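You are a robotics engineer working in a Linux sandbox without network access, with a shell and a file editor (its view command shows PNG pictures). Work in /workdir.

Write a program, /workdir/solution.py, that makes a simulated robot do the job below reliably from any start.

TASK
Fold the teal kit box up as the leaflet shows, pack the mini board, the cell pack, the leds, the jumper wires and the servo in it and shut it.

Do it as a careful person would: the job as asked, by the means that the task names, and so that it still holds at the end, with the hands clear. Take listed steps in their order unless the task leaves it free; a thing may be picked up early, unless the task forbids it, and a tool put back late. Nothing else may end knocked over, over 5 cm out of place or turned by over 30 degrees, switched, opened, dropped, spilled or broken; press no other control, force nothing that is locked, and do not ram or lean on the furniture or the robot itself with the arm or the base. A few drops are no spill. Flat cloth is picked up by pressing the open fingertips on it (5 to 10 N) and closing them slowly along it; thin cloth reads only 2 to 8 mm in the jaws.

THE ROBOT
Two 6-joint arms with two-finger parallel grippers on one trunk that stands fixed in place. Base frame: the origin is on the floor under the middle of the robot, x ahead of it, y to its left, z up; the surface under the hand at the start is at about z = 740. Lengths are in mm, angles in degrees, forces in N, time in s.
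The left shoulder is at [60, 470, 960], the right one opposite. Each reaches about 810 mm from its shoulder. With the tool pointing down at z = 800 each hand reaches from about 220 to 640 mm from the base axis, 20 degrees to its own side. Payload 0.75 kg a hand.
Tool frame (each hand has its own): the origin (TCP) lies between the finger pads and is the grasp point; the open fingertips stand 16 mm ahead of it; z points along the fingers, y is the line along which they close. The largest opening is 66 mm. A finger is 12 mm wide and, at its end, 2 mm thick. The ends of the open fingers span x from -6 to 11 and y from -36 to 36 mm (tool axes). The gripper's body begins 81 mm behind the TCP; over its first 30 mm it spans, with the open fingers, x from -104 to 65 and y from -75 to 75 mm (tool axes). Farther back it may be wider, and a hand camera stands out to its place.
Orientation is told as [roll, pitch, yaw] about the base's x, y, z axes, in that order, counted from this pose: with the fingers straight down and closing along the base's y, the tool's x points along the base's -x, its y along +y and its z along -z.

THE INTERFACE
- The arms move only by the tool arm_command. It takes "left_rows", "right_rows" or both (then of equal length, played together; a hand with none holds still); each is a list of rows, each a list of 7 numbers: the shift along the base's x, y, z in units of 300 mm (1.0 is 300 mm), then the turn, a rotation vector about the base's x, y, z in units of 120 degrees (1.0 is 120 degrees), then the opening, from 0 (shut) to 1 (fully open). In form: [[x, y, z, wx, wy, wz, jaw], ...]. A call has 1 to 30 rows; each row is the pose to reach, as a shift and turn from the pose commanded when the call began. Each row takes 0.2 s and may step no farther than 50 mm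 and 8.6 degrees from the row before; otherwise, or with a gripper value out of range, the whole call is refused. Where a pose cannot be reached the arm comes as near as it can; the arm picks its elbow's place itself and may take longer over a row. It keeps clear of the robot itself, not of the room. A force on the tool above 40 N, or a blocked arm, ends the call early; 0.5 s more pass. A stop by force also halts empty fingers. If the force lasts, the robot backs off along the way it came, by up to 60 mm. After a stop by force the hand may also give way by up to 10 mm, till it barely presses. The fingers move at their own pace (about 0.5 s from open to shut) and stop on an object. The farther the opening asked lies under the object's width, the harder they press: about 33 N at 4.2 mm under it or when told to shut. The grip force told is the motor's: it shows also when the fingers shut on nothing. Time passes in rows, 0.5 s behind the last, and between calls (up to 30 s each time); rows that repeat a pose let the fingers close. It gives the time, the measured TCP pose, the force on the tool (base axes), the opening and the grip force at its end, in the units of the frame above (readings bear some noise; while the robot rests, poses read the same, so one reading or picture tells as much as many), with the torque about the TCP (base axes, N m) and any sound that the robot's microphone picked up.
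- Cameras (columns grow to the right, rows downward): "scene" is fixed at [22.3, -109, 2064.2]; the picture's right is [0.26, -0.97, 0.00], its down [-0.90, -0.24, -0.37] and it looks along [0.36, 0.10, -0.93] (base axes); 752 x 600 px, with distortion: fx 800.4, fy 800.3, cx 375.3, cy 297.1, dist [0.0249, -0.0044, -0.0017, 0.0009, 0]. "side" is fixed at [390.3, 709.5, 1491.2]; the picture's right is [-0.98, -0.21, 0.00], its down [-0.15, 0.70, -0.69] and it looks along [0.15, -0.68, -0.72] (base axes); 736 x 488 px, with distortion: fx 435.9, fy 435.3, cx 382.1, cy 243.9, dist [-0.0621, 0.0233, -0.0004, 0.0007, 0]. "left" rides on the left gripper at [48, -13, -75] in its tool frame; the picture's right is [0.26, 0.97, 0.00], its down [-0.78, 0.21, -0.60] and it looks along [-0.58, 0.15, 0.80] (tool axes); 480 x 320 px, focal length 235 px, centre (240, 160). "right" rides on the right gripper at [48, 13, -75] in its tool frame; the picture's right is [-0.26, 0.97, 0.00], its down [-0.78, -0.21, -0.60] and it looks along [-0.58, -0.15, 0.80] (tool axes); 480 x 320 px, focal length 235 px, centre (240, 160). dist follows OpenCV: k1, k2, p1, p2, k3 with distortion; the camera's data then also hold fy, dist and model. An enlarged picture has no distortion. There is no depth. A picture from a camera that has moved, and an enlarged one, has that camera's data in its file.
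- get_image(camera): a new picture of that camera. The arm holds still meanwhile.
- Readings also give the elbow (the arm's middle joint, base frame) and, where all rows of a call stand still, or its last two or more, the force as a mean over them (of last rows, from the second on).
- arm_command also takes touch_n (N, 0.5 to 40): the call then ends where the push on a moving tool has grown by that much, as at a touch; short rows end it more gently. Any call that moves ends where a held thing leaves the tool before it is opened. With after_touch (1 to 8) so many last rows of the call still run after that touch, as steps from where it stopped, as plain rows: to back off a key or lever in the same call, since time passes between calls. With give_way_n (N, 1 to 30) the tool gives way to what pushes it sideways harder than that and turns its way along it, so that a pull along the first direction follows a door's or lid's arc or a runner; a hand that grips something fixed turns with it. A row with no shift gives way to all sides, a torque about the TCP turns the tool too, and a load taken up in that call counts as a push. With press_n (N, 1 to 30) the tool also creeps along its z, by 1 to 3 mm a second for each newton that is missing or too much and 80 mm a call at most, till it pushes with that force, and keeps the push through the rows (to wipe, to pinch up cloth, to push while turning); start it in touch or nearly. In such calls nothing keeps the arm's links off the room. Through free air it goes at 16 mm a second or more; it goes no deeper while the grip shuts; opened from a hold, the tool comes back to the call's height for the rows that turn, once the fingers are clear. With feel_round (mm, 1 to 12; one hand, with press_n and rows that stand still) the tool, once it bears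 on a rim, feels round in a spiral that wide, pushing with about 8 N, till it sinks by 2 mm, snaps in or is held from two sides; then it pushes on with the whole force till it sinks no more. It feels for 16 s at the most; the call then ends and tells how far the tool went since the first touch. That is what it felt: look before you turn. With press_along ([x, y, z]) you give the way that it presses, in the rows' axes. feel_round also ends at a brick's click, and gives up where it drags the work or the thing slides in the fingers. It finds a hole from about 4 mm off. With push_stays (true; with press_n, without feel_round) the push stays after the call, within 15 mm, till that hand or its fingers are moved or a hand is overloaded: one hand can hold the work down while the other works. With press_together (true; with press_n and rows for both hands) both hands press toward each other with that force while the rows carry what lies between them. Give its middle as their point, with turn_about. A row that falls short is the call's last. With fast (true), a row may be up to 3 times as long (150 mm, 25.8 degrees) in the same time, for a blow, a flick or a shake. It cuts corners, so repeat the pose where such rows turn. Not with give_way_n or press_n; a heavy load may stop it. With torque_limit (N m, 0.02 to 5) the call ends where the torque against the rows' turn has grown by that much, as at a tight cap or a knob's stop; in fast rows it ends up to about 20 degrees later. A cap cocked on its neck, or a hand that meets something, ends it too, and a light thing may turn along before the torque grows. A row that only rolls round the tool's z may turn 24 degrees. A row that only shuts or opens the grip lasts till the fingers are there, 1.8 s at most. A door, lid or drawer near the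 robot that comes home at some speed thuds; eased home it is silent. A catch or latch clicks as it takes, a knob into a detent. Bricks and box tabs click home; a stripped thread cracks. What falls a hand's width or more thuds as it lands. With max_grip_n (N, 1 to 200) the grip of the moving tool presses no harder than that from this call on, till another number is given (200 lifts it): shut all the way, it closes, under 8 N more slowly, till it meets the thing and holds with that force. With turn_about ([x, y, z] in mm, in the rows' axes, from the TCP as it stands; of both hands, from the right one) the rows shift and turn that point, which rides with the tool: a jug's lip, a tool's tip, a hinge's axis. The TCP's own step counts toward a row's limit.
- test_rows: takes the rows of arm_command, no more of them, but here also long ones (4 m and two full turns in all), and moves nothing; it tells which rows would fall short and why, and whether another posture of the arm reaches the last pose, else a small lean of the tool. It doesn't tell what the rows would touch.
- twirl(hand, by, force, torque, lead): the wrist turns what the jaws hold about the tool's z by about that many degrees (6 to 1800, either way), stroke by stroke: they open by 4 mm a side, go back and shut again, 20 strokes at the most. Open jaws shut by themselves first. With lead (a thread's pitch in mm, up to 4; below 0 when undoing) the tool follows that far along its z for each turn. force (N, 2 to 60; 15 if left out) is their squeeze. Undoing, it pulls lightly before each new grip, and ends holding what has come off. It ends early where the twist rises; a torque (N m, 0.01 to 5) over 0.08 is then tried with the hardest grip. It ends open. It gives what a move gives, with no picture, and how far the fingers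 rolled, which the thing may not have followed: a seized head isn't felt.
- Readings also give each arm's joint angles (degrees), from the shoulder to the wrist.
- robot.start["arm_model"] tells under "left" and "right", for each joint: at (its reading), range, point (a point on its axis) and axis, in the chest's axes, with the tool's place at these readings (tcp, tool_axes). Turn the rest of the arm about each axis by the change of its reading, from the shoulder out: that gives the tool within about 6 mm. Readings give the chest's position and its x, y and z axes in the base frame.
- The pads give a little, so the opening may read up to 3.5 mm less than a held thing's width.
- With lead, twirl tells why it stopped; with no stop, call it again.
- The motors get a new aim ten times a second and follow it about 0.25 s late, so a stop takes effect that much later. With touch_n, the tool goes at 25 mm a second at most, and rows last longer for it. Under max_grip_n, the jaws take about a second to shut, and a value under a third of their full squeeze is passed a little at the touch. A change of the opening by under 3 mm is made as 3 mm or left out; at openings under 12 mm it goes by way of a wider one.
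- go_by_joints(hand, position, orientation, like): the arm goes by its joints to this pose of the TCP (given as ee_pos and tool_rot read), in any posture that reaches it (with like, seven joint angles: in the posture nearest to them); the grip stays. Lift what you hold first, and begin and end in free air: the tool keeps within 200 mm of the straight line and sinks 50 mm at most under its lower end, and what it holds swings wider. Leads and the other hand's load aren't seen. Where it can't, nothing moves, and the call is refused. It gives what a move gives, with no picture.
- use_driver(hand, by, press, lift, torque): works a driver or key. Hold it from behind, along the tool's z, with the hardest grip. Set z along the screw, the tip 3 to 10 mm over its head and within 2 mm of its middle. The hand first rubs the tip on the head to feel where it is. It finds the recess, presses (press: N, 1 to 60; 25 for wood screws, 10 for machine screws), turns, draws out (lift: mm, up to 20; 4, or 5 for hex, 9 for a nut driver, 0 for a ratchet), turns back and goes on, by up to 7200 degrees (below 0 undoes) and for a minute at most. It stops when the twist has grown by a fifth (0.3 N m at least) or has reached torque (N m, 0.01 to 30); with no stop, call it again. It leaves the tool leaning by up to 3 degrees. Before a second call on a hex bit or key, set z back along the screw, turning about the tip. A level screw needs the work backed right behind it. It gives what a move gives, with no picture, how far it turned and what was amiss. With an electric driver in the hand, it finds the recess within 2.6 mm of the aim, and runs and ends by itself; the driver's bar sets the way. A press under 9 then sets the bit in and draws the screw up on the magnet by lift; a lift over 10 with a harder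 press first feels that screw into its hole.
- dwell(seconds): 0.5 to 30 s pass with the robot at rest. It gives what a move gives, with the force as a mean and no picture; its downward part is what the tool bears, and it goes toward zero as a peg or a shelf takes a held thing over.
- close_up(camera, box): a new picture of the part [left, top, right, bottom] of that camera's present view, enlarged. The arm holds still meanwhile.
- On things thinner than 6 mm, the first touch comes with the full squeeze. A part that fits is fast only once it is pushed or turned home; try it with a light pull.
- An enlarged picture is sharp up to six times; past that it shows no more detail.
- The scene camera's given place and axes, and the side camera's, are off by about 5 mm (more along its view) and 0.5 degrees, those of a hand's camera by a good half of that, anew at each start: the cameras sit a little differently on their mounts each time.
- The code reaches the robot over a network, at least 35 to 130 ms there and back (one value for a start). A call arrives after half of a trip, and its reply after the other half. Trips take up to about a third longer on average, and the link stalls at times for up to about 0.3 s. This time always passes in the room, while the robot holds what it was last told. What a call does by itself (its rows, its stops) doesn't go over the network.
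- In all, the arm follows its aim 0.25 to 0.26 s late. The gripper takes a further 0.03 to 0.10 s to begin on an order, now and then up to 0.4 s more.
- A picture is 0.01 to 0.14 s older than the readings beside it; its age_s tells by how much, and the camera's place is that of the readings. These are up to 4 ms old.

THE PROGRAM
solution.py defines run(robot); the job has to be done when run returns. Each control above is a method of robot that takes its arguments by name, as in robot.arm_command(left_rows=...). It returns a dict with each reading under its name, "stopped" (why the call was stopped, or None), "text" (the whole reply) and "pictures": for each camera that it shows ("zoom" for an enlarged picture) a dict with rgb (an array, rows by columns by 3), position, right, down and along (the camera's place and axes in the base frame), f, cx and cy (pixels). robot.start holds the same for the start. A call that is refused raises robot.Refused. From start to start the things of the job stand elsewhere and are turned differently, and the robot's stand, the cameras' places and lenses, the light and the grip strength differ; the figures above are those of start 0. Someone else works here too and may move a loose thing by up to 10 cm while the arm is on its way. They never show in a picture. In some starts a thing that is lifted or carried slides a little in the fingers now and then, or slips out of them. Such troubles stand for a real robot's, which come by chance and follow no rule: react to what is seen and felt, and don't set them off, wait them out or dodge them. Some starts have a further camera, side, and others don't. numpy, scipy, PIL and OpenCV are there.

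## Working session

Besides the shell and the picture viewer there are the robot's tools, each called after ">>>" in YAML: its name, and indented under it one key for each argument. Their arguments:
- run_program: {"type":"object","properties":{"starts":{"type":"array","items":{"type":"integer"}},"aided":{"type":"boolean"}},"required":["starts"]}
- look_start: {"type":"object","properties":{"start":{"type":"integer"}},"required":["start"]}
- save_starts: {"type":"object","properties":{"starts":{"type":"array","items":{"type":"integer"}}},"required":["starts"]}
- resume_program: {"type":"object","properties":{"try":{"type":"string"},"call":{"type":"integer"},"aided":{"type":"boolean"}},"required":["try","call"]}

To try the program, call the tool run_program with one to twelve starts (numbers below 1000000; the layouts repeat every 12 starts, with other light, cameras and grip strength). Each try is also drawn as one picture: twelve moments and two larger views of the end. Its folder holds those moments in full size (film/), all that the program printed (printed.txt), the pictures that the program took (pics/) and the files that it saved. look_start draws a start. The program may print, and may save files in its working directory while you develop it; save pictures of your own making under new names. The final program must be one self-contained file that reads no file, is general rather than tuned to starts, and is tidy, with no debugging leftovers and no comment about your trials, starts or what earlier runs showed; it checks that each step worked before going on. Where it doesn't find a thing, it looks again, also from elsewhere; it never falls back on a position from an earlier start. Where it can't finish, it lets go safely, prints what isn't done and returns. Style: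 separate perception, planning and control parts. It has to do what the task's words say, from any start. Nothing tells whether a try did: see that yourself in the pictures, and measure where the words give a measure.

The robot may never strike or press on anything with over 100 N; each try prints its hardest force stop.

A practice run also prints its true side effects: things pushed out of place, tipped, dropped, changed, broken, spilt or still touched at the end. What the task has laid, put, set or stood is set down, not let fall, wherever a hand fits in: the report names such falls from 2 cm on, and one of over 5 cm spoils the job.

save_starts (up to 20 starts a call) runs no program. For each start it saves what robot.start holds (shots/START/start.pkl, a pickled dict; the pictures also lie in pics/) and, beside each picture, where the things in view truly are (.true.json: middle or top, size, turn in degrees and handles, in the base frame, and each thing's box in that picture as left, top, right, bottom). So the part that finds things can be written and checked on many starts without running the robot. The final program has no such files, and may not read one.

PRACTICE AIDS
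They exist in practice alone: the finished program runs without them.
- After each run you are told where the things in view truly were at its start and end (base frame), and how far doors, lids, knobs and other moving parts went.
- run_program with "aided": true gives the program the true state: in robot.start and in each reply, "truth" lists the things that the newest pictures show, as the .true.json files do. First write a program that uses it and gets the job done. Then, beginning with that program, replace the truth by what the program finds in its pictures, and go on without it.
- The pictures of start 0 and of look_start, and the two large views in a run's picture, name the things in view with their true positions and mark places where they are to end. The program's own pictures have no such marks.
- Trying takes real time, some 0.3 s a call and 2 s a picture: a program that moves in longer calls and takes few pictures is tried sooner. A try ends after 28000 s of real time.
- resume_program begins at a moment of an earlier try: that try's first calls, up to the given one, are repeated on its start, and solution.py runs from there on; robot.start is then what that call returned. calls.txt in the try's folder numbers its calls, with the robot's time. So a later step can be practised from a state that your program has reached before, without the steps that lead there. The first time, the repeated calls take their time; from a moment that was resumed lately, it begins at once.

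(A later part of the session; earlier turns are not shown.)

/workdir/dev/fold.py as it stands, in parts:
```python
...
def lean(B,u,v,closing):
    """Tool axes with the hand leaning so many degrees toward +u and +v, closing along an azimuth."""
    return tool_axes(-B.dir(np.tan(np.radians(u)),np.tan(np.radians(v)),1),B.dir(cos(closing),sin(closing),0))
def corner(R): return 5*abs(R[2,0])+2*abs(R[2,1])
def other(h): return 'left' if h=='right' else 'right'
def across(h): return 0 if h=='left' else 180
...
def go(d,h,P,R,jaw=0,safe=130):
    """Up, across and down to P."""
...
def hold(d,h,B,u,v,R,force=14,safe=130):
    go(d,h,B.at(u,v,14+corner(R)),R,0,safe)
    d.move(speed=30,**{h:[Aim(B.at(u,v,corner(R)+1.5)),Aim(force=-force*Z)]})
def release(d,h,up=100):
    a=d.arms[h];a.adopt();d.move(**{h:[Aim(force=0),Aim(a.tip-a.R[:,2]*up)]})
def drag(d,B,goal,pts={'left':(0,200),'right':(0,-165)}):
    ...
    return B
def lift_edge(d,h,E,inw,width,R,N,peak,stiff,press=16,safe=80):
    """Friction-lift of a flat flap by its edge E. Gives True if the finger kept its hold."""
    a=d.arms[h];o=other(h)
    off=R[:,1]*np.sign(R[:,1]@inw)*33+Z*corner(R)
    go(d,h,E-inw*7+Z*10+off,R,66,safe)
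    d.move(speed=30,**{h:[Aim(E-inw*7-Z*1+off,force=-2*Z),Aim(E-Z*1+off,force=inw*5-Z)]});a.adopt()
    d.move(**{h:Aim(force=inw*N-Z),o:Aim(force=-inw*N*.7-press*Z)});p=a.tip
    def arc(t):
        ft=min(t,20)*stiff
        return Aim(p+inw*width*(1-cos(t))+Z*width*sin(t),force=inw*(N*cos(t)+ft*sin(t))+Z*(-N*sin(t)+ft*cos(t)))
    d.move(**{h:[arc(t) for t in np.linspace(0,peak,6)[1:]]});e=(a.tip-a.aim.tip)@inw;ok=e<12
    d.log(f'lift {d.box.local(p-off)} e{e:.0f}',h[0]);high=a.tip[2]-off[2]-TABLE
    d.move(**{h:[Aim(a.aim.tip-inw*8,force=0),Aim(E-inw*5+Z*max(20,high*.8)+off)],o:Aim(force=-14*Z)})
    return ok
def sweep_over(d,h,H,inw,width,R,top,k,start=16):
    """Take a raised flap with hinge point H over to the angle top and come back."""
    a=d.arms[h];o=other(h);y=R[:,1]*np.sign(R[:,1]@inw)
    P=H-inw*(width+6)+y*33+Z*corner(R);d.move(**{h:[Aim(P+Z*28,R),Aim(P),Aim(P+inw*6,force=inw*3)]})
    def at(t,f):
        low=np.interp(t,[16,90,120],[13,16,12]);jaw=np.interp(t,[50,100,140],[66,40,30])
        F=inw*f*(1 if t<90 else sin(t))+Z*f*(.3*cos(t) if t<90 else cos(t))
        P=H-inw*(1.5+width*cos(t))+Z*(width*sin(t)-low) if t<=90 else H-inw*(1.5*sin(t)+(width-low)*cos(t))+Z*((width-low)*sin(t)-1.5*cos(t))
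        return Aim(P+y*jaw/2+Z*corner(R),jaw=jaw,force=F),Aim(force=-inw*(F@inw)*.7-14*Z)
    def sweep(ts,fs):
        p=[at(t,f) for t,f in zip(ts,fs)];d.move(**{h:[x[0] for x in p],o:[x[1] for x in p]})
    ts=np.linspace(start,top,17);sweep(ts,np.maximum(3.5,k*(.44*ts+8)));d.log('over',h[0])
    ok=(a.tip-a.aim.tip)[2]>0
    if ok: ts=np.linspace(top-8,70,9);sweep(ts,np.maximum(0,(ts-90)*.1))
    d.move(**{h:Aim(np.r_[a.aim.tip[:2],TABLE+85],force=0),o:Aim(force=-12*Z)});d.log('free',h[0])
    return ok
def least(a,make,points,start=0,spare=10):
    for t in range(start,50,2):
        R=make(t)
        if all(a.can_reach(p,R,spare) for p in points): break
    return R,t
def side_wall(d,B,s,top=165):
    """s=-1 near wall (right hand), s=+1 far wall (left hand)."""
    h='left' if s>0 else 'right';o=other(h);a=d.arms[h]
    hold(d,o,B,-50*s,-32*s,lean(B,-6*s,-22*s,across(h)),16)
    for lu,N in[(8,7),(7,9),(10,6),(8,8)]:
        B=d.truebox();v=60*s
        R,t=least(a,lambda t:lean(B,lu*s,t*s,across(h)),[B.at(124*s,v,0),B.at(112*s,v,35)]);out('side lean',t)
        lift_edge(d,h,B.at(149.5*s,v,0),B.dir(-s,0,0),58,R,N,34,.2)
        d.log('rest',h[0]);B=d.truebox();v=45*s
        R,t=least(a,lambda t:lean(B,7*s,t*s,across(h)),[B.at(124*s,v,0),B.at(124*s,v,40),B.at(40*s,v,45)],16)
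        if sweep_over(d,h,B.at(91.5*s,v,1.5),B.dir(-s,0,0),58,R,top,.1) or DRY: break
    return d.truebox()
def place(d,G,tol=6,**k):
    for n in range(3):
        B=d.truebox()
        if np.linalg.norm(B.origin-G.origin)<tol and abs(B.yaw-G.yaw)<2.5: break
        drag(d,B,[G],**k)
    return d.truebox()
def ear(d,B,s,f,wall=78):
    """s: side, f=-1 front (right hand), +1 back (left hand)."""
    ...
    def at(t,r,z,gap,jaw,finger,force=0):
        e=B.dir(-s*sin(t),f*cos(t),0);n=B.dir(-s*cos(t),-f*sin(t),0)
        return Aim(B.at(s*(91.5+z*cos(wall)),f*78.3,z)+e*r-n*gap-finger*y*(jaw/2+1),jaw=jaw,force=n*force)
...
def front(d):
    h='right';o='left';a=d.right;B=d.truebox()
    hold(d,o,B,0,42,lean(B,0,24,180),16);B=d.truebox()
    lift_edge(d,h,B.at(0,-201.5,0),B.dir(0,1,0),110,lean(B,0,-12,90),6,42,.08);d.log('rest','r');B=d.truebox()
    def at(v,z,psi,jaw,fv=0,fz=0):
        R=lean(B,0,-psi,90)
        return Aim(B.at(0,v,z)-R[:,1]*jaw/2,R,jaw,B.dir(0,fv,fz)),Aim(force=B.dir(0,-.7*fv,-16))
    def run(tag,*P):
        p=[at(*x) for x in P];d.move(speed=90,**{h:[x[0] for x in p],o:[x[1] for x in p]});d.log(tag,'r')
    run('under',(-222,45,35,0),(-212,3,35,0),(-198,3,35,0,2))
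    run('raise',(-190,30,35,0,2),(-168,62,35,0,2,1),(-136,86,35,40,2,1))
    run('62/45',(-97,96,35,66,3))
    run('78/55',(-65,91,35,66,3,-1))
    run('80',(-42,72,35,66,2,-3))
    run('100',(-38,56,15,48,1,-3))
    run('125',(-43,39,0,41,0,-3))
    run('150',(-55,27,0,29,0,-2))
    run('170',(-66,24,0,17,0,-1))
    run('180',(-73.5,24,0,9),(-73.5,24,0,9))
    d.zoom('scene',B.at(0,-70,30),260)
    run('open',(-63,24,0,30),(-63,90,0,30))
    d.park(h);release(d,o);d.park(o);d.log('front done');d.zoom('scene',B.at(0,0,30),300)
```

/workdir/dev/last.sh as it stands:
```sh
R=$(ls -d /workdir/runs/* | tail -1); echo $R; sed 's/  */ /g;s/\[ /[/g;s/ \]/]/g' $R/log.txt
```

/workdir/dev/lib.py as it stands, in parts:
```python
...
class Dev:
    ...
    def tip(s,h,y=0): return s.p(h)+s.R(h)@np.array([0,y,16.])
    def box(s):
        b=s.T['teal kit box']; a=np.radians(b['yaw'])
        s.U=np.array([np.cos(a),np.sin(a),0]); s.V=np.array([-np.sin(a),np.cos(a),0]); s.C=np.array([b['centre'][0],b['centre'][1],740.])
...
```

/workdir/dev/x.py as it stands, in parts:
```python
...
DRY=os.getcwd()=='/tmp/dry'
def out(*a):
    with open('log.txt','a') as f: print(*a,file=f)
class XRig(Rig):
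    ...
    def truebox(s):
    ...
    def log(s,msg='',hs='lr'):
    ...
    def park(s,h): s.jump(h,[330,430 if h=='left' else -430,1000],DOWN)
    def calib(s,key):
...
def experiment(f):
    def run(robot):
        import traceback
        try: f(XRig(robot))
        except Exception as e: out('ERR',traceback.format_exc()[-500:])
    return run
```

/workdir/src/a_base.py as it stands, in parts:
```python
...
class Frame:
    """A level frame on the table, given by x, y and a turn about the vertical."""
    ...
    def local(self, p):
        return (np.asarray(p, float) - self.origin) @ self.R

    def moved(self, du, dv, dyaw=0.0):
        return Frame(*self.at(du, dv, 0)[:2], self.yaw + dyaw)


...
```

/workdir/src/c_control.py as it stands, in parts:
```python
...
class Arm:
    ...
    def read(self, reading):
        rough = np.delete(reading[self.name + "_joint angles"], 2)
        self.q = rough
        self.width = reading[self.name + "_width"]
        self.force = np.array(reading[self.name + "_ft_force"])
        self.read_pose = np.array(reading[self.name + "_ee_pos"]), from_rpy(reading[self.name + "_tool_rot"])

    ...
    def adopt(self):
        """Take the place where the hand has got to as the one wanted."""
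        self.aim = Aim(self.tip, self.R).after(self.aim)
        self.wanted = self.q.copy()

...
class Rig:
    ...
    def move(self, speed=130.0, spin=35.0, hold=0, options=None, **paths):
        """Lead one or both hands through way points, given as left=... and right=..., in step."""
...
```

>>> resume_program:
  try: "runs/029_start6"
  call: 131
  aided: true

```text
start 6: the program ran to its end; ended at 299 s after 34 calls; force stops 0; side effects: kit box is still touched; picture: runs/030_start6/film.png
truly, at the start (base frame, mm): teal kit box middle [460.0, 51.0, 741.0], turned -7.0 degrees; mini board middle [296.0, -380.0, 748.0], turned -113.0 degrees; teal kit box inside top [460.0, 53.0, 743.0], turned -7.0 degrees; cell pack middle [621.0, -249.0, 748.0], turned -58.0 degrees; leds middle [452.0, -369.0, 748.0], turned 60.0 degrees; jumper wires middle [614.0, -359.0, 748.0], turned -109.0 degrees; servo middle [320.0, -274.0, 749.0], turned 125.0 degrees; teal kit box left side middle [340.0, 65.0, 741.0], turned to 0.0 degrees (shut 90.0, open 0.0); teal kit box left front ear middle [328.0, -42.0, 741.0], turned to -0.0 degrees (shut 90.0, open 0.0); teal kit box left back ear middle [353.0, 172.0, 741.0], turned to 0.0 degrees (shut 90.0, open 0.0); teal kit box front wall middle [447.0, -59.0, 741.0], turned to -0.0 degrees (shut 90.0, open 0.0); teal kit box wall top middle [443.0, -91.0, 741.0], turned to -0.0 degrees (shut 90.0, open 0.0); teal kit box inner wall middle [440.0, -123.0, 741.0], turned to -0.0 degrees (shut 90.0, open 0.0); teal kit box back wall middle [473.0, 161.0, 741.0], turned to -0.0 degrees (shut 90.0, open 0.0); teal kit box left lid wing middle [377.0, 282.0, 741.0], turned to 0.0 degrees (shut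 90.0, open 0.0); teal kit box right side middle [580.0, 37.0, 741.0], turned to -0.0 degrees (shut 90.0, open 0.0)
truly, at the end (base frame, mm): teal kit box middle [392.0, 7.0, 741.0], turned 1.0 degrees; mini board middle [296.0, -380.0, 748.0], turned -113.0 degrees; teal kit box inside top [392.0, 9.0, 743.0], turned 1.0 degrees; cell pack middle [621.0, -249.0, 748.0], turned -58.0 degrees; leds middle [452.0, -369.0, 748.0], turned 60.0 degrees; jumper wires middle [614.0, -359.0, 748.0], turned -109.0 degrees; servo middle [320.0, -274.0, 749.0], turned 125.0 degrees; teal kit box inner wall middle [396.0, -166.0, 760.0], turned to 0.5 degrees (shut 90.0, open 0.0); teal kit box back wall middle [390.0, 118.0, 742.0], turned to 0.2 degrees (shut 90.0, open 0.0); teal kit box wall top middle [396.0, -135.0, 753.0], turned to 0.3 degrees (shut 90.0, open 0.0); teal kit box right back ear middle [461.0, 89.0, 777.0], turned to 86.3 degrees (shut 90.0, open 0.0); teal kit box front wall middle [395.0, -103.0, 747.0], turned to 11.2 degrees (shut 90.0, open 0.0); teal kit box right side middle [492.0, 9.0, 770.0], turned to 74.9 degrees (shut 90.0, open 0.0); teal kit box right front ear middle [465.0, -71.0, 777.0], turned to 86.5 degrees (shut 90.0, open 0.0); teal kit box left side middle [272.0, 4.0, 742.0], turned to 0.2 degrees (shut 90.0, open 0.0); teal kit box left back ear middle [270.0, 112.0, 742.0], turned to 0.2 degrees (shut 90.0, open 0.0)
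truly, parts that move: teal kit box left side turns from 90 (shut) to 0 (open) degrees: 0 at the start, 0 to 0.2 on the way, 0.2 at the end; teal kit box left front ear turns from 90 (shut) to 0 (open) degrees: -0 at the start, -0 to -0 on the way, 0 at the end; teal kit box left back ear turns from 90 (shut) to 0 (open) degrees: 0 at the start, 0 to 0.2 on the way, 0.2 at the end; teal kit box front wall turns from 90 (shut) to 0 (open) degrees: -0 at the start, -0 to 35.1 on the way, 11.2 at the end; teal kit box wall top turns from 90 (shut) to 0 (open) degrees: -0 at the start, -0.6 to 14.5 on the way, 0.3 at the end; teal kit box inner wall turns from 90 (shut) to 0 (open) degrees: -0 at the start, -0.3 to 13.4 on the way, 0.5 at the end; teal kit box back wall turns from 90 (shut) to 0 (open) degrees: -0 at the start, -0.1 to 0.2 on the way, 0.2 at the end; teal kit box left lid wing turns from 90 (shut) to 0 (open) degrees: 0 at the start, 0 to 0.3 on the way, 0.3 at the end
```

```bash
cd /workdir; sh dev/last.sh
```

```text
/workdir/runs/030_start6
N 3.5 12 [-2.6 -204.2 -2.7]
6 [-5.1 -201.4 6.6] [3.2 4.5 5.5] in 0.1 up -4.0 e [-3. 1.9 -2.3] [0.7 -3. -4.8]
12 [-5.3 -200.3 16.7] [6.2 9.5 12.4] in 0.4 up -4.1 e [-3.2 1.3 -3.5] [-1.4 -3.5 -4.]
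18 [-5.4 -197.9 26.9] [9.2 14.7 19.5] in 0.8 up -4.0 e [-3.3 0.7 -4.5] [-1.5 -4.4 -4.3]
24 [-5.2 -189.1 40.9] [0.2 0.6 1.] in 11.7 up 38.3 e [-3.1 5.4 -1.2] [0.2 -0.6 -1.9]
12 rest | box -0,-0,1 y-0 t0 IW=0.4 RBE=86 RFE=86 RS=75 WT=0.4 
N 8 12 [-3.5 -201.6 -2.5]
6 [-3. -200.9 7.8] [3.3 5.4 7.2] in 0.6 up -4.6 e [0.2 0.1 -1.2] [1.2 -8.5 -4.]
12 [-3.4 -199.9 17.7] [5.8 10.6 14.9] in 0.6 up -5.1 e [-0.1 -0.8 -2.7] [0.2 -7.9 -3.7]
18 [-2.9 -196.7 29.5] [8.5 16.1 23.1] in 1.1 up -3.9 e [0.4 -0.6 -2.] [1.2 -7.3 -4.6]
24 [-2.2 -192.6 40.6] [11.8 22.3 31.9] in 1.4 up -4.4 e [0.5 -0.7 -1.7] [1.3 -7.4 -2.4]
30 [-2.9 -188.2 48.9] [14.6 27.1 38.6] in 1.9 up -4.5 e [-0.2 -1.6 -3.6] [1.6 -5. -3.9]
36 [-2.6 -181.8 58.9] [18.7 32.6 45.4] in 2.3 up -3.4 e [0.1 -1.4 -3.2] [0.7 -6.6 -2.4]
42 [-3.1 -174.8 67.3] [24.1 38.6 52.] in 3.7 up -4.2 e [-0.4 -1.7 -3.8] [0.2 -5. -2.5]
23 rest | box -0,-0,1 y-0 t0 FW=5.1 RBE=86 RFE=86 RS=75 WT=-0.6 
N 5 25 [-3.9 -197. -2.]
6 [-3.7 -195.6 8.2] [10. 10. 9.8] in 6.4 up -13.1 e [-0.1 0.8 -1.3] [-1.6 -6.4 -3.1]
12 [-2.7 -193.2 21.] [13.7 15.8 17.6] in 7.4 up -11.0 e [0.9 1.4 0.2] [-0.2 -3.7 -3.7]
18 [-6.6 -187.1 32.4] [18.6 22.7 26.3] in 11.1 up -10.8 e [-3. 4.6 0.5] [-0.4 -2.5 -3.9]
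24 [-7.3 -183.1 41.4] [21.8 27.2 31.9] in 11.8 up -9.1 e [-3.6 4.5 -1.3] [0.3 -1.2 -4.4]
30 [-7.4 -178. 50.8] [26.2 32.7 38.3] in 12.4 up -8.2 e [-3.8 4.3 -2.2] [0.1 -2. -5.6]
36 [-7.9 -172.8 59.4] [30.2 37.4 43.7] in 12.4 up -6.9 e [-4.2 3.1 -3.2] [-0.6 -0.6 -5.3]
42 [-7.4 -166.5 67.5] [35.1 42.5 49.] in 12.7 up -6.1 e [-3.7 2.1 -4.1] [0.3 -2.3 -4.9]
34 rest | box -0,0,1 y-0 t0 FW=11 IW=0.5 RBE=86 RFE=86 RS=75 
```

```bash
cd /workdir
python3 - <<'EOF'
s=open('dev/fold.py').read()
i=s.index('def lift_edge(');j=s.index('def sweep_over(')
s=s[:i]+'''def lift_edge(d,h,E,inw,width,R,N,peak,stiff,press=18,safe=80):
    """Friction-lift of a flat flap by its edge E. Gives True if the finger kept its hold."""
    a=d.arms[h];o=other(h)
    off=R[:,1]*np.sign(R[:,1]@inw)*33+Z*corner(R)
    go(d,h,E-inw*7+Z*10+off,R,66,safe)
    d.move(speed=30,**{h:Aim(E-inw*7-Z*1+off,force=-2*Z)});z=(a.tip-off)[2]-TABLE;down=Z
    if z<-4.8: down=0*Z;d.move(speed=30,**{h:Aim(E-inw*7-Z*3+off,force=0)})
    d.move(speed=30,**{h:Aim(a.aim.tip+inw*7,force=inw*5-down)});a.adopt()
    d.move(**{h:Aim(force=inw*N-down),o:Aim(force=-inw*N*.7-press*Z)});p=a.tip
    def arc(t):
        ft=min(t,20)*stiff
        return Aim(p+inw*width*(1-cos(t))+Z*width*sin(t),force=inw*(N*cos(t)+ft*sin(t))+Z*(-N*sin(t)+ft*cos(t)))
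    d.move(**{h:[arc(t) for t in np.linspace(0,peak,11)[1:]]});e=(a.tip-a.aim.tip)@inw;ok=e<12
    d.log(f'lift {z:.1f} {d.box.local(p-off)} e{e:.0f}',h[0]);high=a.tip[2]-off[2]-TABLE
    d.move(**{h:[Aim(a.aim.tip-inw*8,force=0),Aim(E-inw*5+Z*max(20,high*.8)+off)],o:Aim(force=-14*Z)})
    return ok
'''+s[j:]
i=s.index('def side_wall(');j=s.index('def place(')
s=s[:i]+'''def side_wall(d,B,s,top=165):
    """s=-1 near wall (right hand), s=+1 far wall (left hand)."""
    h='left' if s>0 else 'right';o=other(h);a=d.arms[h];lu=5 if s>0 else 11
    for N in(9.5,11,8,9.5):
        B=d.truebox();v=58*s
        hold(d,o,B,-35*s,v*.85,lean(B,-14*s,-24*s,across(h)),18,85)
        for n in range(2):
            B=d.truebox()
            R,t=least(a,lambda t:lean(B,lu*s,t*s,across(h)),[B.at(124*s,v,0),B.at(112*s,v,35)]);out('side lean',t)
            ok=lift_edge(d,h,B.at(149.5*s,v,0),B.dir(-s,0,0),58,R,N,40,.27);d.log('rest',h[0])
            if ok: break
        hold(d,o,B,-50*s,-32*s,lean(B,-6*s,-22*s,across(h)),16,20);B=d.truebox();v=45*s
        R,t=least(a,lambda t:lean(B,(lu+2)*s,t*s,across(h)),[B.at(124*s,v,0),B.at(124*s,v,40),B.at(40*s,v,45)],16)
        if sweep_over(d,h,B.at(91.5*s,v,1.5),B.dir(-s,0,0),58,R,top,.1) or DRY: break
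        go(d,h,B.at(130*s,100*s,100),R,66,100)
    return d.truebox()
'''+s[j:]
s=s.replace("lift_edge(d,h,B.at(0,-201.5,0),B.dir(0,1,0),110,lean(B,0,-12,90),6,42,.08);d.log('rest','r');B=d.truebox()","""for N in(9,7): lift_edge(d,h,B.at(0,-201.5,0),B.dir(0,1,0),110,lean(B,0,-12,90),N,42,.1);d.log('rest','r');B=d.truebox()""")
s=s.replace("(-212,3,35,0),(-198,3,35,0,2))","(-212,3,35,0),(-196,3,35,0,3))").replace("(-190,30,35,0,2),(-168,62,35,0,2,1),(-136,86,35,40,2,1))","(-190,30,35,0,3),(-168,62,35,0,3,1),(-136,86,35,40,3,1))")
open('dev/fold.py','w').write(s)
EOF
cat > solution.py <<'EOF'
import sys; sys.path.insert(0,'/workdir/dev')
from fold import *
@experiment
def run(d):
    d.calib(6); B=d.truebox()
    drag(d,B,[B.moved(0,-40),Frame(425,15,0)]);B=place(d,Frame(425,15,0),10)
    d.move(right=Aim(B.at(-130,-100,130)))
    B=side_wall(d,B,-1)
    release(d,'left');B=place(d,Frame(385,12,3));d.move(left=Aim(B.at(130,120,130)))
    B=side_wall(d,B,1)
    release(d,'right');d.log('sides done');B=place(d,Frame(385,10,1),10)
    d.park('left');d.park('right')
    for f in(1,-1):
        h='left' if f>0 else 'right';o=other(h);B=d.truebox()
        hold(d,o,B,0,-f*40,lean(B,0,-f*24,across(h)),16)
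        for s in(-1,1): ear(d,d.truebox(),s,f)
        d.park(h);release(d,o);d.park(o);d.log('ears done')
    front(d)
EOF
python3 dev/dry.py 6; grep "=\|ERR" /tmp/dry/log.txt
```

```text
dry ok
ERR    d.move(speed=200,spin=40,**{h:[Aim(over,R,jaw),Aim(P)]})
    rows = self._within_limits({h: self.arms[h].rows(fine[h]) for h in paths})
```

```bash
cd /workdir; python3 - <<'EOF'
s=open('dev/x.py').read()
s=s.replace("out('ERR',traceback.format_exc()[-500:])","out('ERR',repr(e),' < '.join(f'{x.name}:{x.lineno}' for x in traceback.extract_tb(e.__traceback__)[::-1]))")
open('dev/x.py','w').write(s)
EOF
python3 dev/dry.py 6; cat /tmp/dry/log.txt
```

```text
dry ok
dragged 0 [425.  15. 740.] 0.0
ERR Trouble('the left hand cannot reach [460. -34. 825.]') rows:82 < move:131 < go:20 < hold:22 < side_wall:84 < run:8 < run:94
```

```bash
cd /workdir; sed -i 's/hold(d,o,B,-35\*s,v\*.85,lean(B,-14\*s,-24\*s,across(h)),18,85)/hold(d,o,B,-15*s,v*.85,lean(B,-5,-28*s,-90*s),18,85)/' dev/fold.py;  python3 dev/dry.py 6; grep "=\|ERR" /tmp/dry/log.txt
```

```text
dry ok
lift -1.0 [-149.5  -58.    -1. ] e-0 hands=19 [-62.1 -43.4  86.7]
rest hands=21 [-64.8 -43.4  86.7]
over hands=28 [-76.6 -37.9 100.6]
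lift -1.0 [149.5  58.   -1. ] e-0 lreach=14 llim=5 hands=23 [35.6 30.4 90.4]
rest hands=25 [35.6 30.4 90.4]
over hands=34 [ 34.9  26.1 115.4]
ear lean 20 lplat=31 
pinch lplat=24 
125 hands=23 [ -0.    9.5 129. ]
150 hands=24 [ -0.    3.5 117. ]
170 hands=27 [ -0.   -1.5 114. ]
180 hands=30 [ -0.  -5. 114.]
open hands=30 [ -0.  -5. 114.]
```

```bash
cd /workdir; sed -i 's/hold(d,o,B,-15\*s,v\*.85,lean(B,-5,-28\*s,-90\*s),18,85)/hold(d,o,B,-32*s,v*.8,lean(B,0,-32*s,-90*s),18,85)/' dev/fold.py;  python3 dev/dry.py 6; grep "=\|ERR" /tmp/dry/log.txt | head -6
```

```text
dry ok
lift -1.0 [149.5  58.   -1. ] e-0 lreach=14 llim=5 
ear lean 20 lplat=31 
pinch lplat=24 
125 hands=23 [ -0.    9.5 129. ]
150 hands=24 [ -0.    3.5 117. ]
170 hands=27 [ -0.   -1.5 114. ]
```

>>> run_program:
  starts: [6]
  aided: true

```text
start 6: the program ran to its end; ended at 60 s after 34 calls; force stops 1, the hardest at 40 N; side effects: kit box left side is still touched; picture: runs/031_start6/film.png
truly, at the start (base frame, mm): teal kit box middle [460.0, 51.0, 741.0], turned -7.0 degrees; mini board middle [296.0, -380.0, 748.0], turned -113.0 degrees; teal kit box inside top [460.0, 53.0, 743.0], turned -7.0 degrees; cell pack middle [621.0, -249.0, 748.0], turned -58.0 degrees; leds middle [452.0, -369.0, 748.0], turned 60.0 degrees; jumper wires middle [614.0, -359.0, 748.0], turned -109.0 degrees; servo middle [320.0, -274.0, 749.0], turned 125.0 degrees; teal kit box left side middle [340.0, 65.0, 741.0], turned to 0.0 degrees (shut 90.0, open 0.0); teal kit box left front ear middle [328.0, -42.0, 741.0], turned to -0.0 degrees (shut 90.0, open 0.0); teal kit box left back ear middle [353.0, 172.0, 741.0], turned to 0.0 degrees (shut 90.0, open 0.0); teal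 kit box front wall middle [447.0, -59.0, 741.0], turned to -0.0 degrees (shut 90.0, open 0.0); teal kit box wall top middle [443.0, -91.0, 741.0], turned to -0.0 degrees (shut 90.0, open 0.0); teal kit box inner wall middle [440.0, -123.0, 741.0], turned to -0.0 degrees (shut 90.0, open 0.0); teal kit box back wall middle [473.0, 161.0, 741.0], turned to -0.0 degrees (shut 90.0, open 0.0); teal kit box left lid wing middle [377.0, 282.0, 741.0], turned to 0.0 degrees (shut 90.0, open 0.0); teal kit box right side middle [580.0, 37.0, 741.0], turned to -0.0 degrees (shut 90.0, open 0.0)
truly, at the end (base frame, mm): teal kit box middle [429.0, 25.0, 741.0], turned -2.0 degrees; mini board middle [296.0, -380.0, 748.0], turned -113.0 degrees; teal kit box inside top [429.0, 27.0, 743.0], turned -2.0 degrees; cell pack middle [621.0, -249.0, 748.0], turned -58.0 degrees; leds middle [452.0, -369.0, 748.0], turned 60.0 degrees; jumper wires middle [614.0, -359.0, 748.0], turned -109.0 degrees; servo middle [320.0, -274.0, 749.0], turned 125.0 degrees; teal kit box left front ear middle [350.0, -76.0, 769.0], turned to -26.6 degrees (shut 90.0, open 0.0); teal kit box left side middle [362.0, 28.0, 758.0], turned to 145.4 degrees (shut 90.0, open 0.0); teal kit box right side middle [550.0, 20.0, 742.0], turned to 0.1 degrees (shut 90.0, open 0.0); teal kit box front wall middle [425.0, -86.0, 742.0], turned to 0.1 degrees (shut 90.0, open 0.0); teal kit box back wall middle [434.0, 136.0, 742.0], turned to 0.0 degrees (shut 90.0, open 0.0); teal kit box right back ear middle [554.0, 128.0, 742.0], turned to 0.1 degrees (shut 90.0, open 0.0); teal kit box wall top middle [424.0, -118.0, 742.0], turned to -0.2 degrees (shut 90.0, open 0.0); teal kit box inner wall middle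 [422.0, -150.0, 742.0], turned to 0.1 degrees (shut 90.0, open 0.0); teal kit box left back ear middle [359.0, 133.0, 769.0], turned to -26.6 degrees (shut 90.0, open 0.0)
truly, parts that move: teal kit box left side turns from 90 (shut) to 0 (open) degrees: 0 at the start, 0 to 145.4 on the way, 145.4 at the end; teal kit box left front ear turns from 90 (shut) to 0 (open) degrees: -0 at the start, -26.8 to -0 on the way, -26.6 at the end; teal kit box left back ear turns from 90 (shut) to 0 (open) degrees: 0 at the start, -26.8 to 0.1 on the way, -26.6 at the end; teal kit box front wall turns from 90 (shut) to 0 (open) degrees: -0 at the start, -0.1 to 0.1 on the way, 0.1 at the end; teal kit box wall top turns from 90 (shut) to 0 (open) degrees: -0 at the start, -0.2 to -0 on the way, -0.2 at the end; teal kit box inner wall turns from 90 (shut) to 0 (open) degrees: -0 at the start, -0 to 0.2 on the way, 0.1 at the end; teal kit box back wall turns from 90 (shut) to 0 (open) degrees: -0 at the start, -0.1 to 0.1 on the way, 0 at the end; teal kit box left lid wing turns from 90 (shut) to 0 (open) degrees: 0 at the start, 0 to 0.2 on the way, 0.2 at the end
```

```bash
cd /workdir; sh dev/last.sh | grep -v "ear lean\|105 \|pinch" | sed 's/[LR][BF]E=8[0-9] //g'
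```

```text
/workdir/runs/031_start6
dragged 2 [431. 22.7 740.] -2.1080953123570025
side lean 0
21 lift -1.9 [-146.9 -60.7 -2.5] e33 |R -67.6,-79.7,40.8 e 33,-19,-1 F -1,-1,-4 | box -0,-0,1 y0 t0 LS=7.7 
22 rest |R -123.3,-60.7,29.1 e -1,-3,-5 F 0,-1,2 | box -0,-0,1 y0 t0 LS=7.7 
side lean 0
28 lift -1.7 [-144.7 -59.9 -1.4] e11 |R -87.9,-63.2,43.1 e 11,-3,1 F -6,0,-2 | box -0,-0,1 y0 t0 LS=56 
29 rest |R -123.8,-58.3,33.0 e -2,-0,-3 F 3,8,-1 | box -0,-0,1 y0 t0 LS=27 
ERR Trouble('stopped in row 17 (right hand): the force on the tool passed its limit at 40 N (the readings are from after the stop); the commanded pose is now the measured one') _send:162 < _send:59 < move:135 < sweep:68 < sweep_over:69 < side_wall:92 < run:8 < run:94
```

```bash
cd /workdir; python3 - <<'EOF'
s=open('dev/fold.py').read()
s=s.replace("""    ts=np.linspace(start,top,17);sweep(ts,np.maximum(3.5,k*(.44*ts+8)));d.log('over',h[0])
""","""    need=lambda t:np.maximum(3.5,k*(.44*np.array(t)+8))
    ts=np.linspace(start,top-18,15);sweep(ts,need(ts))
    for t in(top-12,top-6,top):
        if np.linalg.norm(a.force)>23: break
        sweep([t],need([t]))
    d.log(f'over {t}',h[0])
""")
s=s.replace("ok=(a.tip-a.aim.tip)[2]>0","ok=(a.tip-a.aim.tip)[2]>-4").replace("ts=np.linspace(top-8,70,9)","ts=np.linspace(t-10,70,8)")
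open('dev/fold.py','w').write(s)
EOF
python3 dev/dry.py 6; grep "ERR" /tmp/dry/log.txt
```

```text
dry ok
```

>>> run_program:
  starts: [6]
  aided: true

```text
start 6: the program ran to its end; ended at 266 s after 139 calls; force stops 1, the hardest at 40 N; side effects: kit box is still touched; kit box inner is still touched; picture: runs/032_start6/film.png
truly, at the start (base frame, mm): teal kit box middle [460.0, 51.0, 741.0], turned -7.0 degrees; mini board middle [296.0, -380.0, 748.0], turned -113.0 degrees; teal kit box inside top [460.0, 53.0, 743.0], turned -7.0 degrees; cell pack middle [621.0, -249.0, 748.0], turned -58.0 degrees; leds middle [452.0, -369.0, 748.0], turned 60.0 degrees; jumper wires middle [614.0, -359.0, 748.0], turned -109.0 degrees; servo middle [320.0, -274.0, 749.0], turned 125.0 degrees; teal kit box left side middle [340.0, 65.0, 741.0], turned to 0.0 degrees (shut 90.0, open 0.0); teal kit box left front ear middle [328.0, -42.0, 741.0], turned to -0.0 degrees (shut 90.0, open 0.0); teal kit box left back ear middle [353.0, 172.0, 741.0], turned to 0.0 degrees (shut 90.0, open 0.0); teal kit box front wall middle [447.0, -59.0, 741.0], turned to -0.0 degrees (shut 90.0, open 0.0); teal kit box wall top middle [443.0, -91.0, 741.0], turned to -0.0 degrees (shut 90.0, open 0.0); teal kit box inner wall middle [440.0, -123.0, 741.0], turned to -0.0 degrees (shut 90.0, open 0.0); teal kit box back wall middle [473.0, 161.0, 741.0], turned to -0.0 degrees (shut 90.0, open 0.0); teal kit box left lid wing middle [377.0, 282.0, 741.0], turned to 0.0 degrees (shut 90.0, open 0.0); teal kit box right side middle [580.0, 37.0, 741.0], turned to -0.0 degrees (shut 90.0, open 0.0)
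truly, at the end (base frame, mm): teal kit box middle [388.0, 7.0, 741.0], turned 1.0 degrees; mini board middle [296.0, -380.0, 748.0], turned -113.0 degrees; teal kit box inside top [388.0, 9.0, 743.0], turned 1.0 degrees; cell pack middle [621.0, -249.0, 748.0], turned -58.0 degrees; leds middle [452.0, -369.0, 748.0], turned 60.0 degrees; jumper wires middle [614.0, -359.0, 748.0], turned -109.0 degrees; servo middle [320.0, -274.0, 749.0], turned 125.0 degrees; teal kit box wall top middle [390.0, -64.0, 801.0], turned to 45.9 degrees (shut 90.0, open 0.0); teal kit box inner wall middle [389.0, -33.0, 808.0], turned to 26.7 degrees (shut 90.0, open 0.0); teal kit box front wall middle [390.0, -71.0, 770.0], turned to 97.4 degrees (shut 90.0, open 0.0); teal kit box back wall middle [386.0, 118.0, 742.0], turned to 0.2 degrees (shut 90.0, open 0.0); teal kit box left back ear middle [316.0, 85.0, 777.0], turned to 86.7 degrees (shut 90.0, open 0.0); teal kit box right back ear middle [457.0, 88.0, 777.0], turned to 87.4 degrees (shut 90.0, open 0.0); teal kit box left front ear middle [314.0, -55.0, 775.0], turned to 127.0 degrees (shut 90.0, open 0.0); teal kit box right front ear middle [466.0, -51.0, 775.0], turned to 129.4 degrees (shut 90.0, open 0.0); teal kit box left side middle [289.0, 5.0, 770.0], turned to 75.4 degrees (shut 90.0, open 0.0)
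truly, parts that move: teal kit box left side turns from 90 (shut) to 0 (open) degrees: 0 at the start, 0 to 142.1 on the way, 75.4 at the end; teal kit box left front ear turns from 90 (shut) to 0 (open) degrees: -0 at the start, -12.2 to 167.9 on the way, 127 at the end; teal kit box left back ear turns from 90 (shut) to 0 (open) degrees: 0 at the start, -12.2 to 166.8 on the way, 86.7 at the end; teal kit box front wall turns from 90 (shut) to 0 (open) degrees: -0 at the start, -0 to 97.8 on the way, 97.4 at the end; teal kit box wall top turns from 90 (shut) to 0 (open) degrees: -0 at the start, -0.2 to 46.1 on the way, 45.9 at the end; teal kit box inner wall turns from 90 (shut) to 0 (open) degrees: -0 at the start, -1.6 to 26.7 on the way, 26.7 at the end; teal kit box back wall turns from 90 (shut) to 0 (open) degrees: -0 at the start, -0.1 to 0.2 on the way, 0.2 at the end; teal kit box left lid wing turns from 90 (shut) to 0 (open) degrees: 0 at the start, 0 to 0.3 on the way, 0.2 at the end
```

```bash
cd /workdir; sh dev/last.sh | grep -v "ear lean\|105 \|pinch" | sed 's/[LR][BF]E=8[0-9] //g'
```

```text
/workdir/runs/032_start6
dragged 2 [433. 21.7 740.] -2.8098081360702802
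dragged 0 [426.3 15.3 740.] -0.5
side lean 0
29 lift -1.5 [-147. -61.8 -2.6] e-2 |R -102.6,-61.5,40.5 e -2,0,-1 F -12,2,-0 | box 1,-0,1 y1 t0 LS=38 
30 rest |R -122.9,-58.7,32.2 e -1,-1,-2 F 0,2,2 | box 1,-0,1 y1 t0 LS=14 
35 over 153 |R -39.3,-47.9,32.4 e -0,-2,-0 F -12,-12,16 w31.2 | box 1,-0,1 y1 t0 LBE=-12 LFE=-12 LS=142 
37 free |R -86.0,-47.8,82.0 e -0,-1,-3 F -0,-1,-4 | box 1,-0,1 y1 t0 LBE=-5.1 LFE=-5.1 LS=72 
dragged 0 [390. 12.3 740.] 2.1080953123570025
side lean 8
55 lift 0.1 [150.2 58.1 -0.3] e-1 |L 105.1,59.8,38.4 e 1,1,-2 F 19,-7,2 | box -0,1,1 y0 t0 LBE=-5.1 LFE=-5.1 LS=72 RS=37 
56 rest |L 119.3,59.4,29.1 e -2,1,-2 F -10,8,1 | box -0,1,1 y0 t0 LBE=-5.1 LFE=-5.1 LS=72 RS=13 
65 over 165 |L 42.2,48.4,27.1 e 10,3,9 F 2,3,22 | box -1,2,1 y2 t0 LFE=-5.1 LS=72 RBE=-29 RFE=-29 RS=148 
67 free |L 85.1,46.5,79.7 e -0,1,-5 F -0,0,-3 | box -1,2,1 y2 t0 LBE=-5.1 LFE=-5.1 LS=72 RBE=-12 RS=80 
68 sides done |L 87.7,42.0,80.7 e -0,1,-4 F -0,0,-3 |R -58.8,-66.9,92.4 e -0,1,-2 F 5,5,-2 | box 0,-0,1 y0 t0 LFE=-5.1 LS=72 RBE=-12 RFE=-12 RS=80 
dragged 1 [386. 8.3 740.] 1.4057492610463351
88 off |L -84.7,114.7,75.8 e 1,0,-2 F 3,-4,-2 | box -0,0,1 y-0 t0 LFE=-5.1 LS=70 RFE=-12 RS=80 
95 off |L 85.5,115.4,75.2 e 0,1,-3 F 7,-5,-2 | box 1,0,1 y-0 t0 LFE=-5.0 LS=70 RFE=-12 RS=77 
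98 ears done |L -46.3,420.4,255.2 e -1,1,-0 F 4,-0,1 |R -64.9,-435.4,255.3 e 0,0,0 F 5,1,1 | box 1,0,2 y-0 t0 
107 off |R -85.2,-113.6,76.8 e 0,1,-1 F 4,4,-1 | box -0,0,1 y-0 t0 LS=69 RS=77 
114 off |R 84.1,-115.7,75.3 e -1,-1,-3 F 9,5,-2 | box 1,0,1 y-0 t0 LS=69 RS=78 
117 ears done |L -46.5,421.4,255.2 e 0,0,0 F 4,-2,0 |R -67.0,-435.0,255.3 e -1,-1,0 F 5,0,1 | box -0,0,1 y-0 t0 
124 lift -3.3 [-2.3 -201.2 -2.7] e14 |R -15.7,-126.5,74.0 e -13,14,-4 F -0,-2,-3 | box 0,-0,1 y-0 t0 IW=-1.6 LS=69 RS=78 WT=2.5 
125 rest |R -1.2,-174.9,56.2 e -1,-1,-4 F 6,4,-2 | box 0,-0,1 y-0 t0 IW=-1.6 LS=69 RS=78 WT=2.5 
131 lift -2.4 [-1.8 -201.3 -2.] e-0 |R -2.8,-141.2,74.1 e -1,-0,-5 F 0,-6,-2 | box 0,-0,1 y-0 t0 FW=22 IW=13 RS=78 WT=20 
132 rest |R -0.9,-175.6,57.0 e -1,-1,-4 F 4,3,-2 | box 0,-0,1 y-0 t0 FW=4.3 LS=69 RS=78 WT=4.3 
133 under |R -0.9,-199.7,0.5 e -1,-4,-2 F -7,-9,4 | box 0,0,1 y-0 t0 FW=3.3 LS=69 RS=78 WT=4.4 
134 raise |R -0.2,-151.0,76.4 e -0,1,2 F -3,-5,-2 | box 0,0,1 y-0 t0 FW=37 IW=16 LS=69 RS=78 WT=33 
135 62/45 |R -0.6,-120.7,76.7 e -1,3,-0 F -4,-5,2 | box 0,0,1 y-0 t0 FW=68 IW=12 RS=78 WT=27 
136 78/55 |R -0.3,-91.0,71.8 e -0,1,-0 F -5,-5,2 | box 0,0,1 y-0 t0 FW=88 IW=12 LFE=93 RS=78 WT=26 
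137 80 |R -0.8,-67.9,54.6 e -1,1,2 F -4,-6,7 | box 0,0,1 y-0 t0 FW=97 IW=17 LFE=119 LS=73 RFE=133 WT=44 
138 100 |R 1.2,-62.2,62.1 e 1,-1,12 F -13,-16,21 | box 0,0,1 y-0 t0 FW=98 IW=24 LFE=125 LS=75 RFE=135 WT=46 
ERR Trouble('stopped in row 3 (right hand): the force on the tool passed its limit at 40 N (the readings are from after the stop); the commanded pose is now the measured one') _send:162 < _send:59 < move:135 < run:131 < front:138 < run:18 < run:94
```

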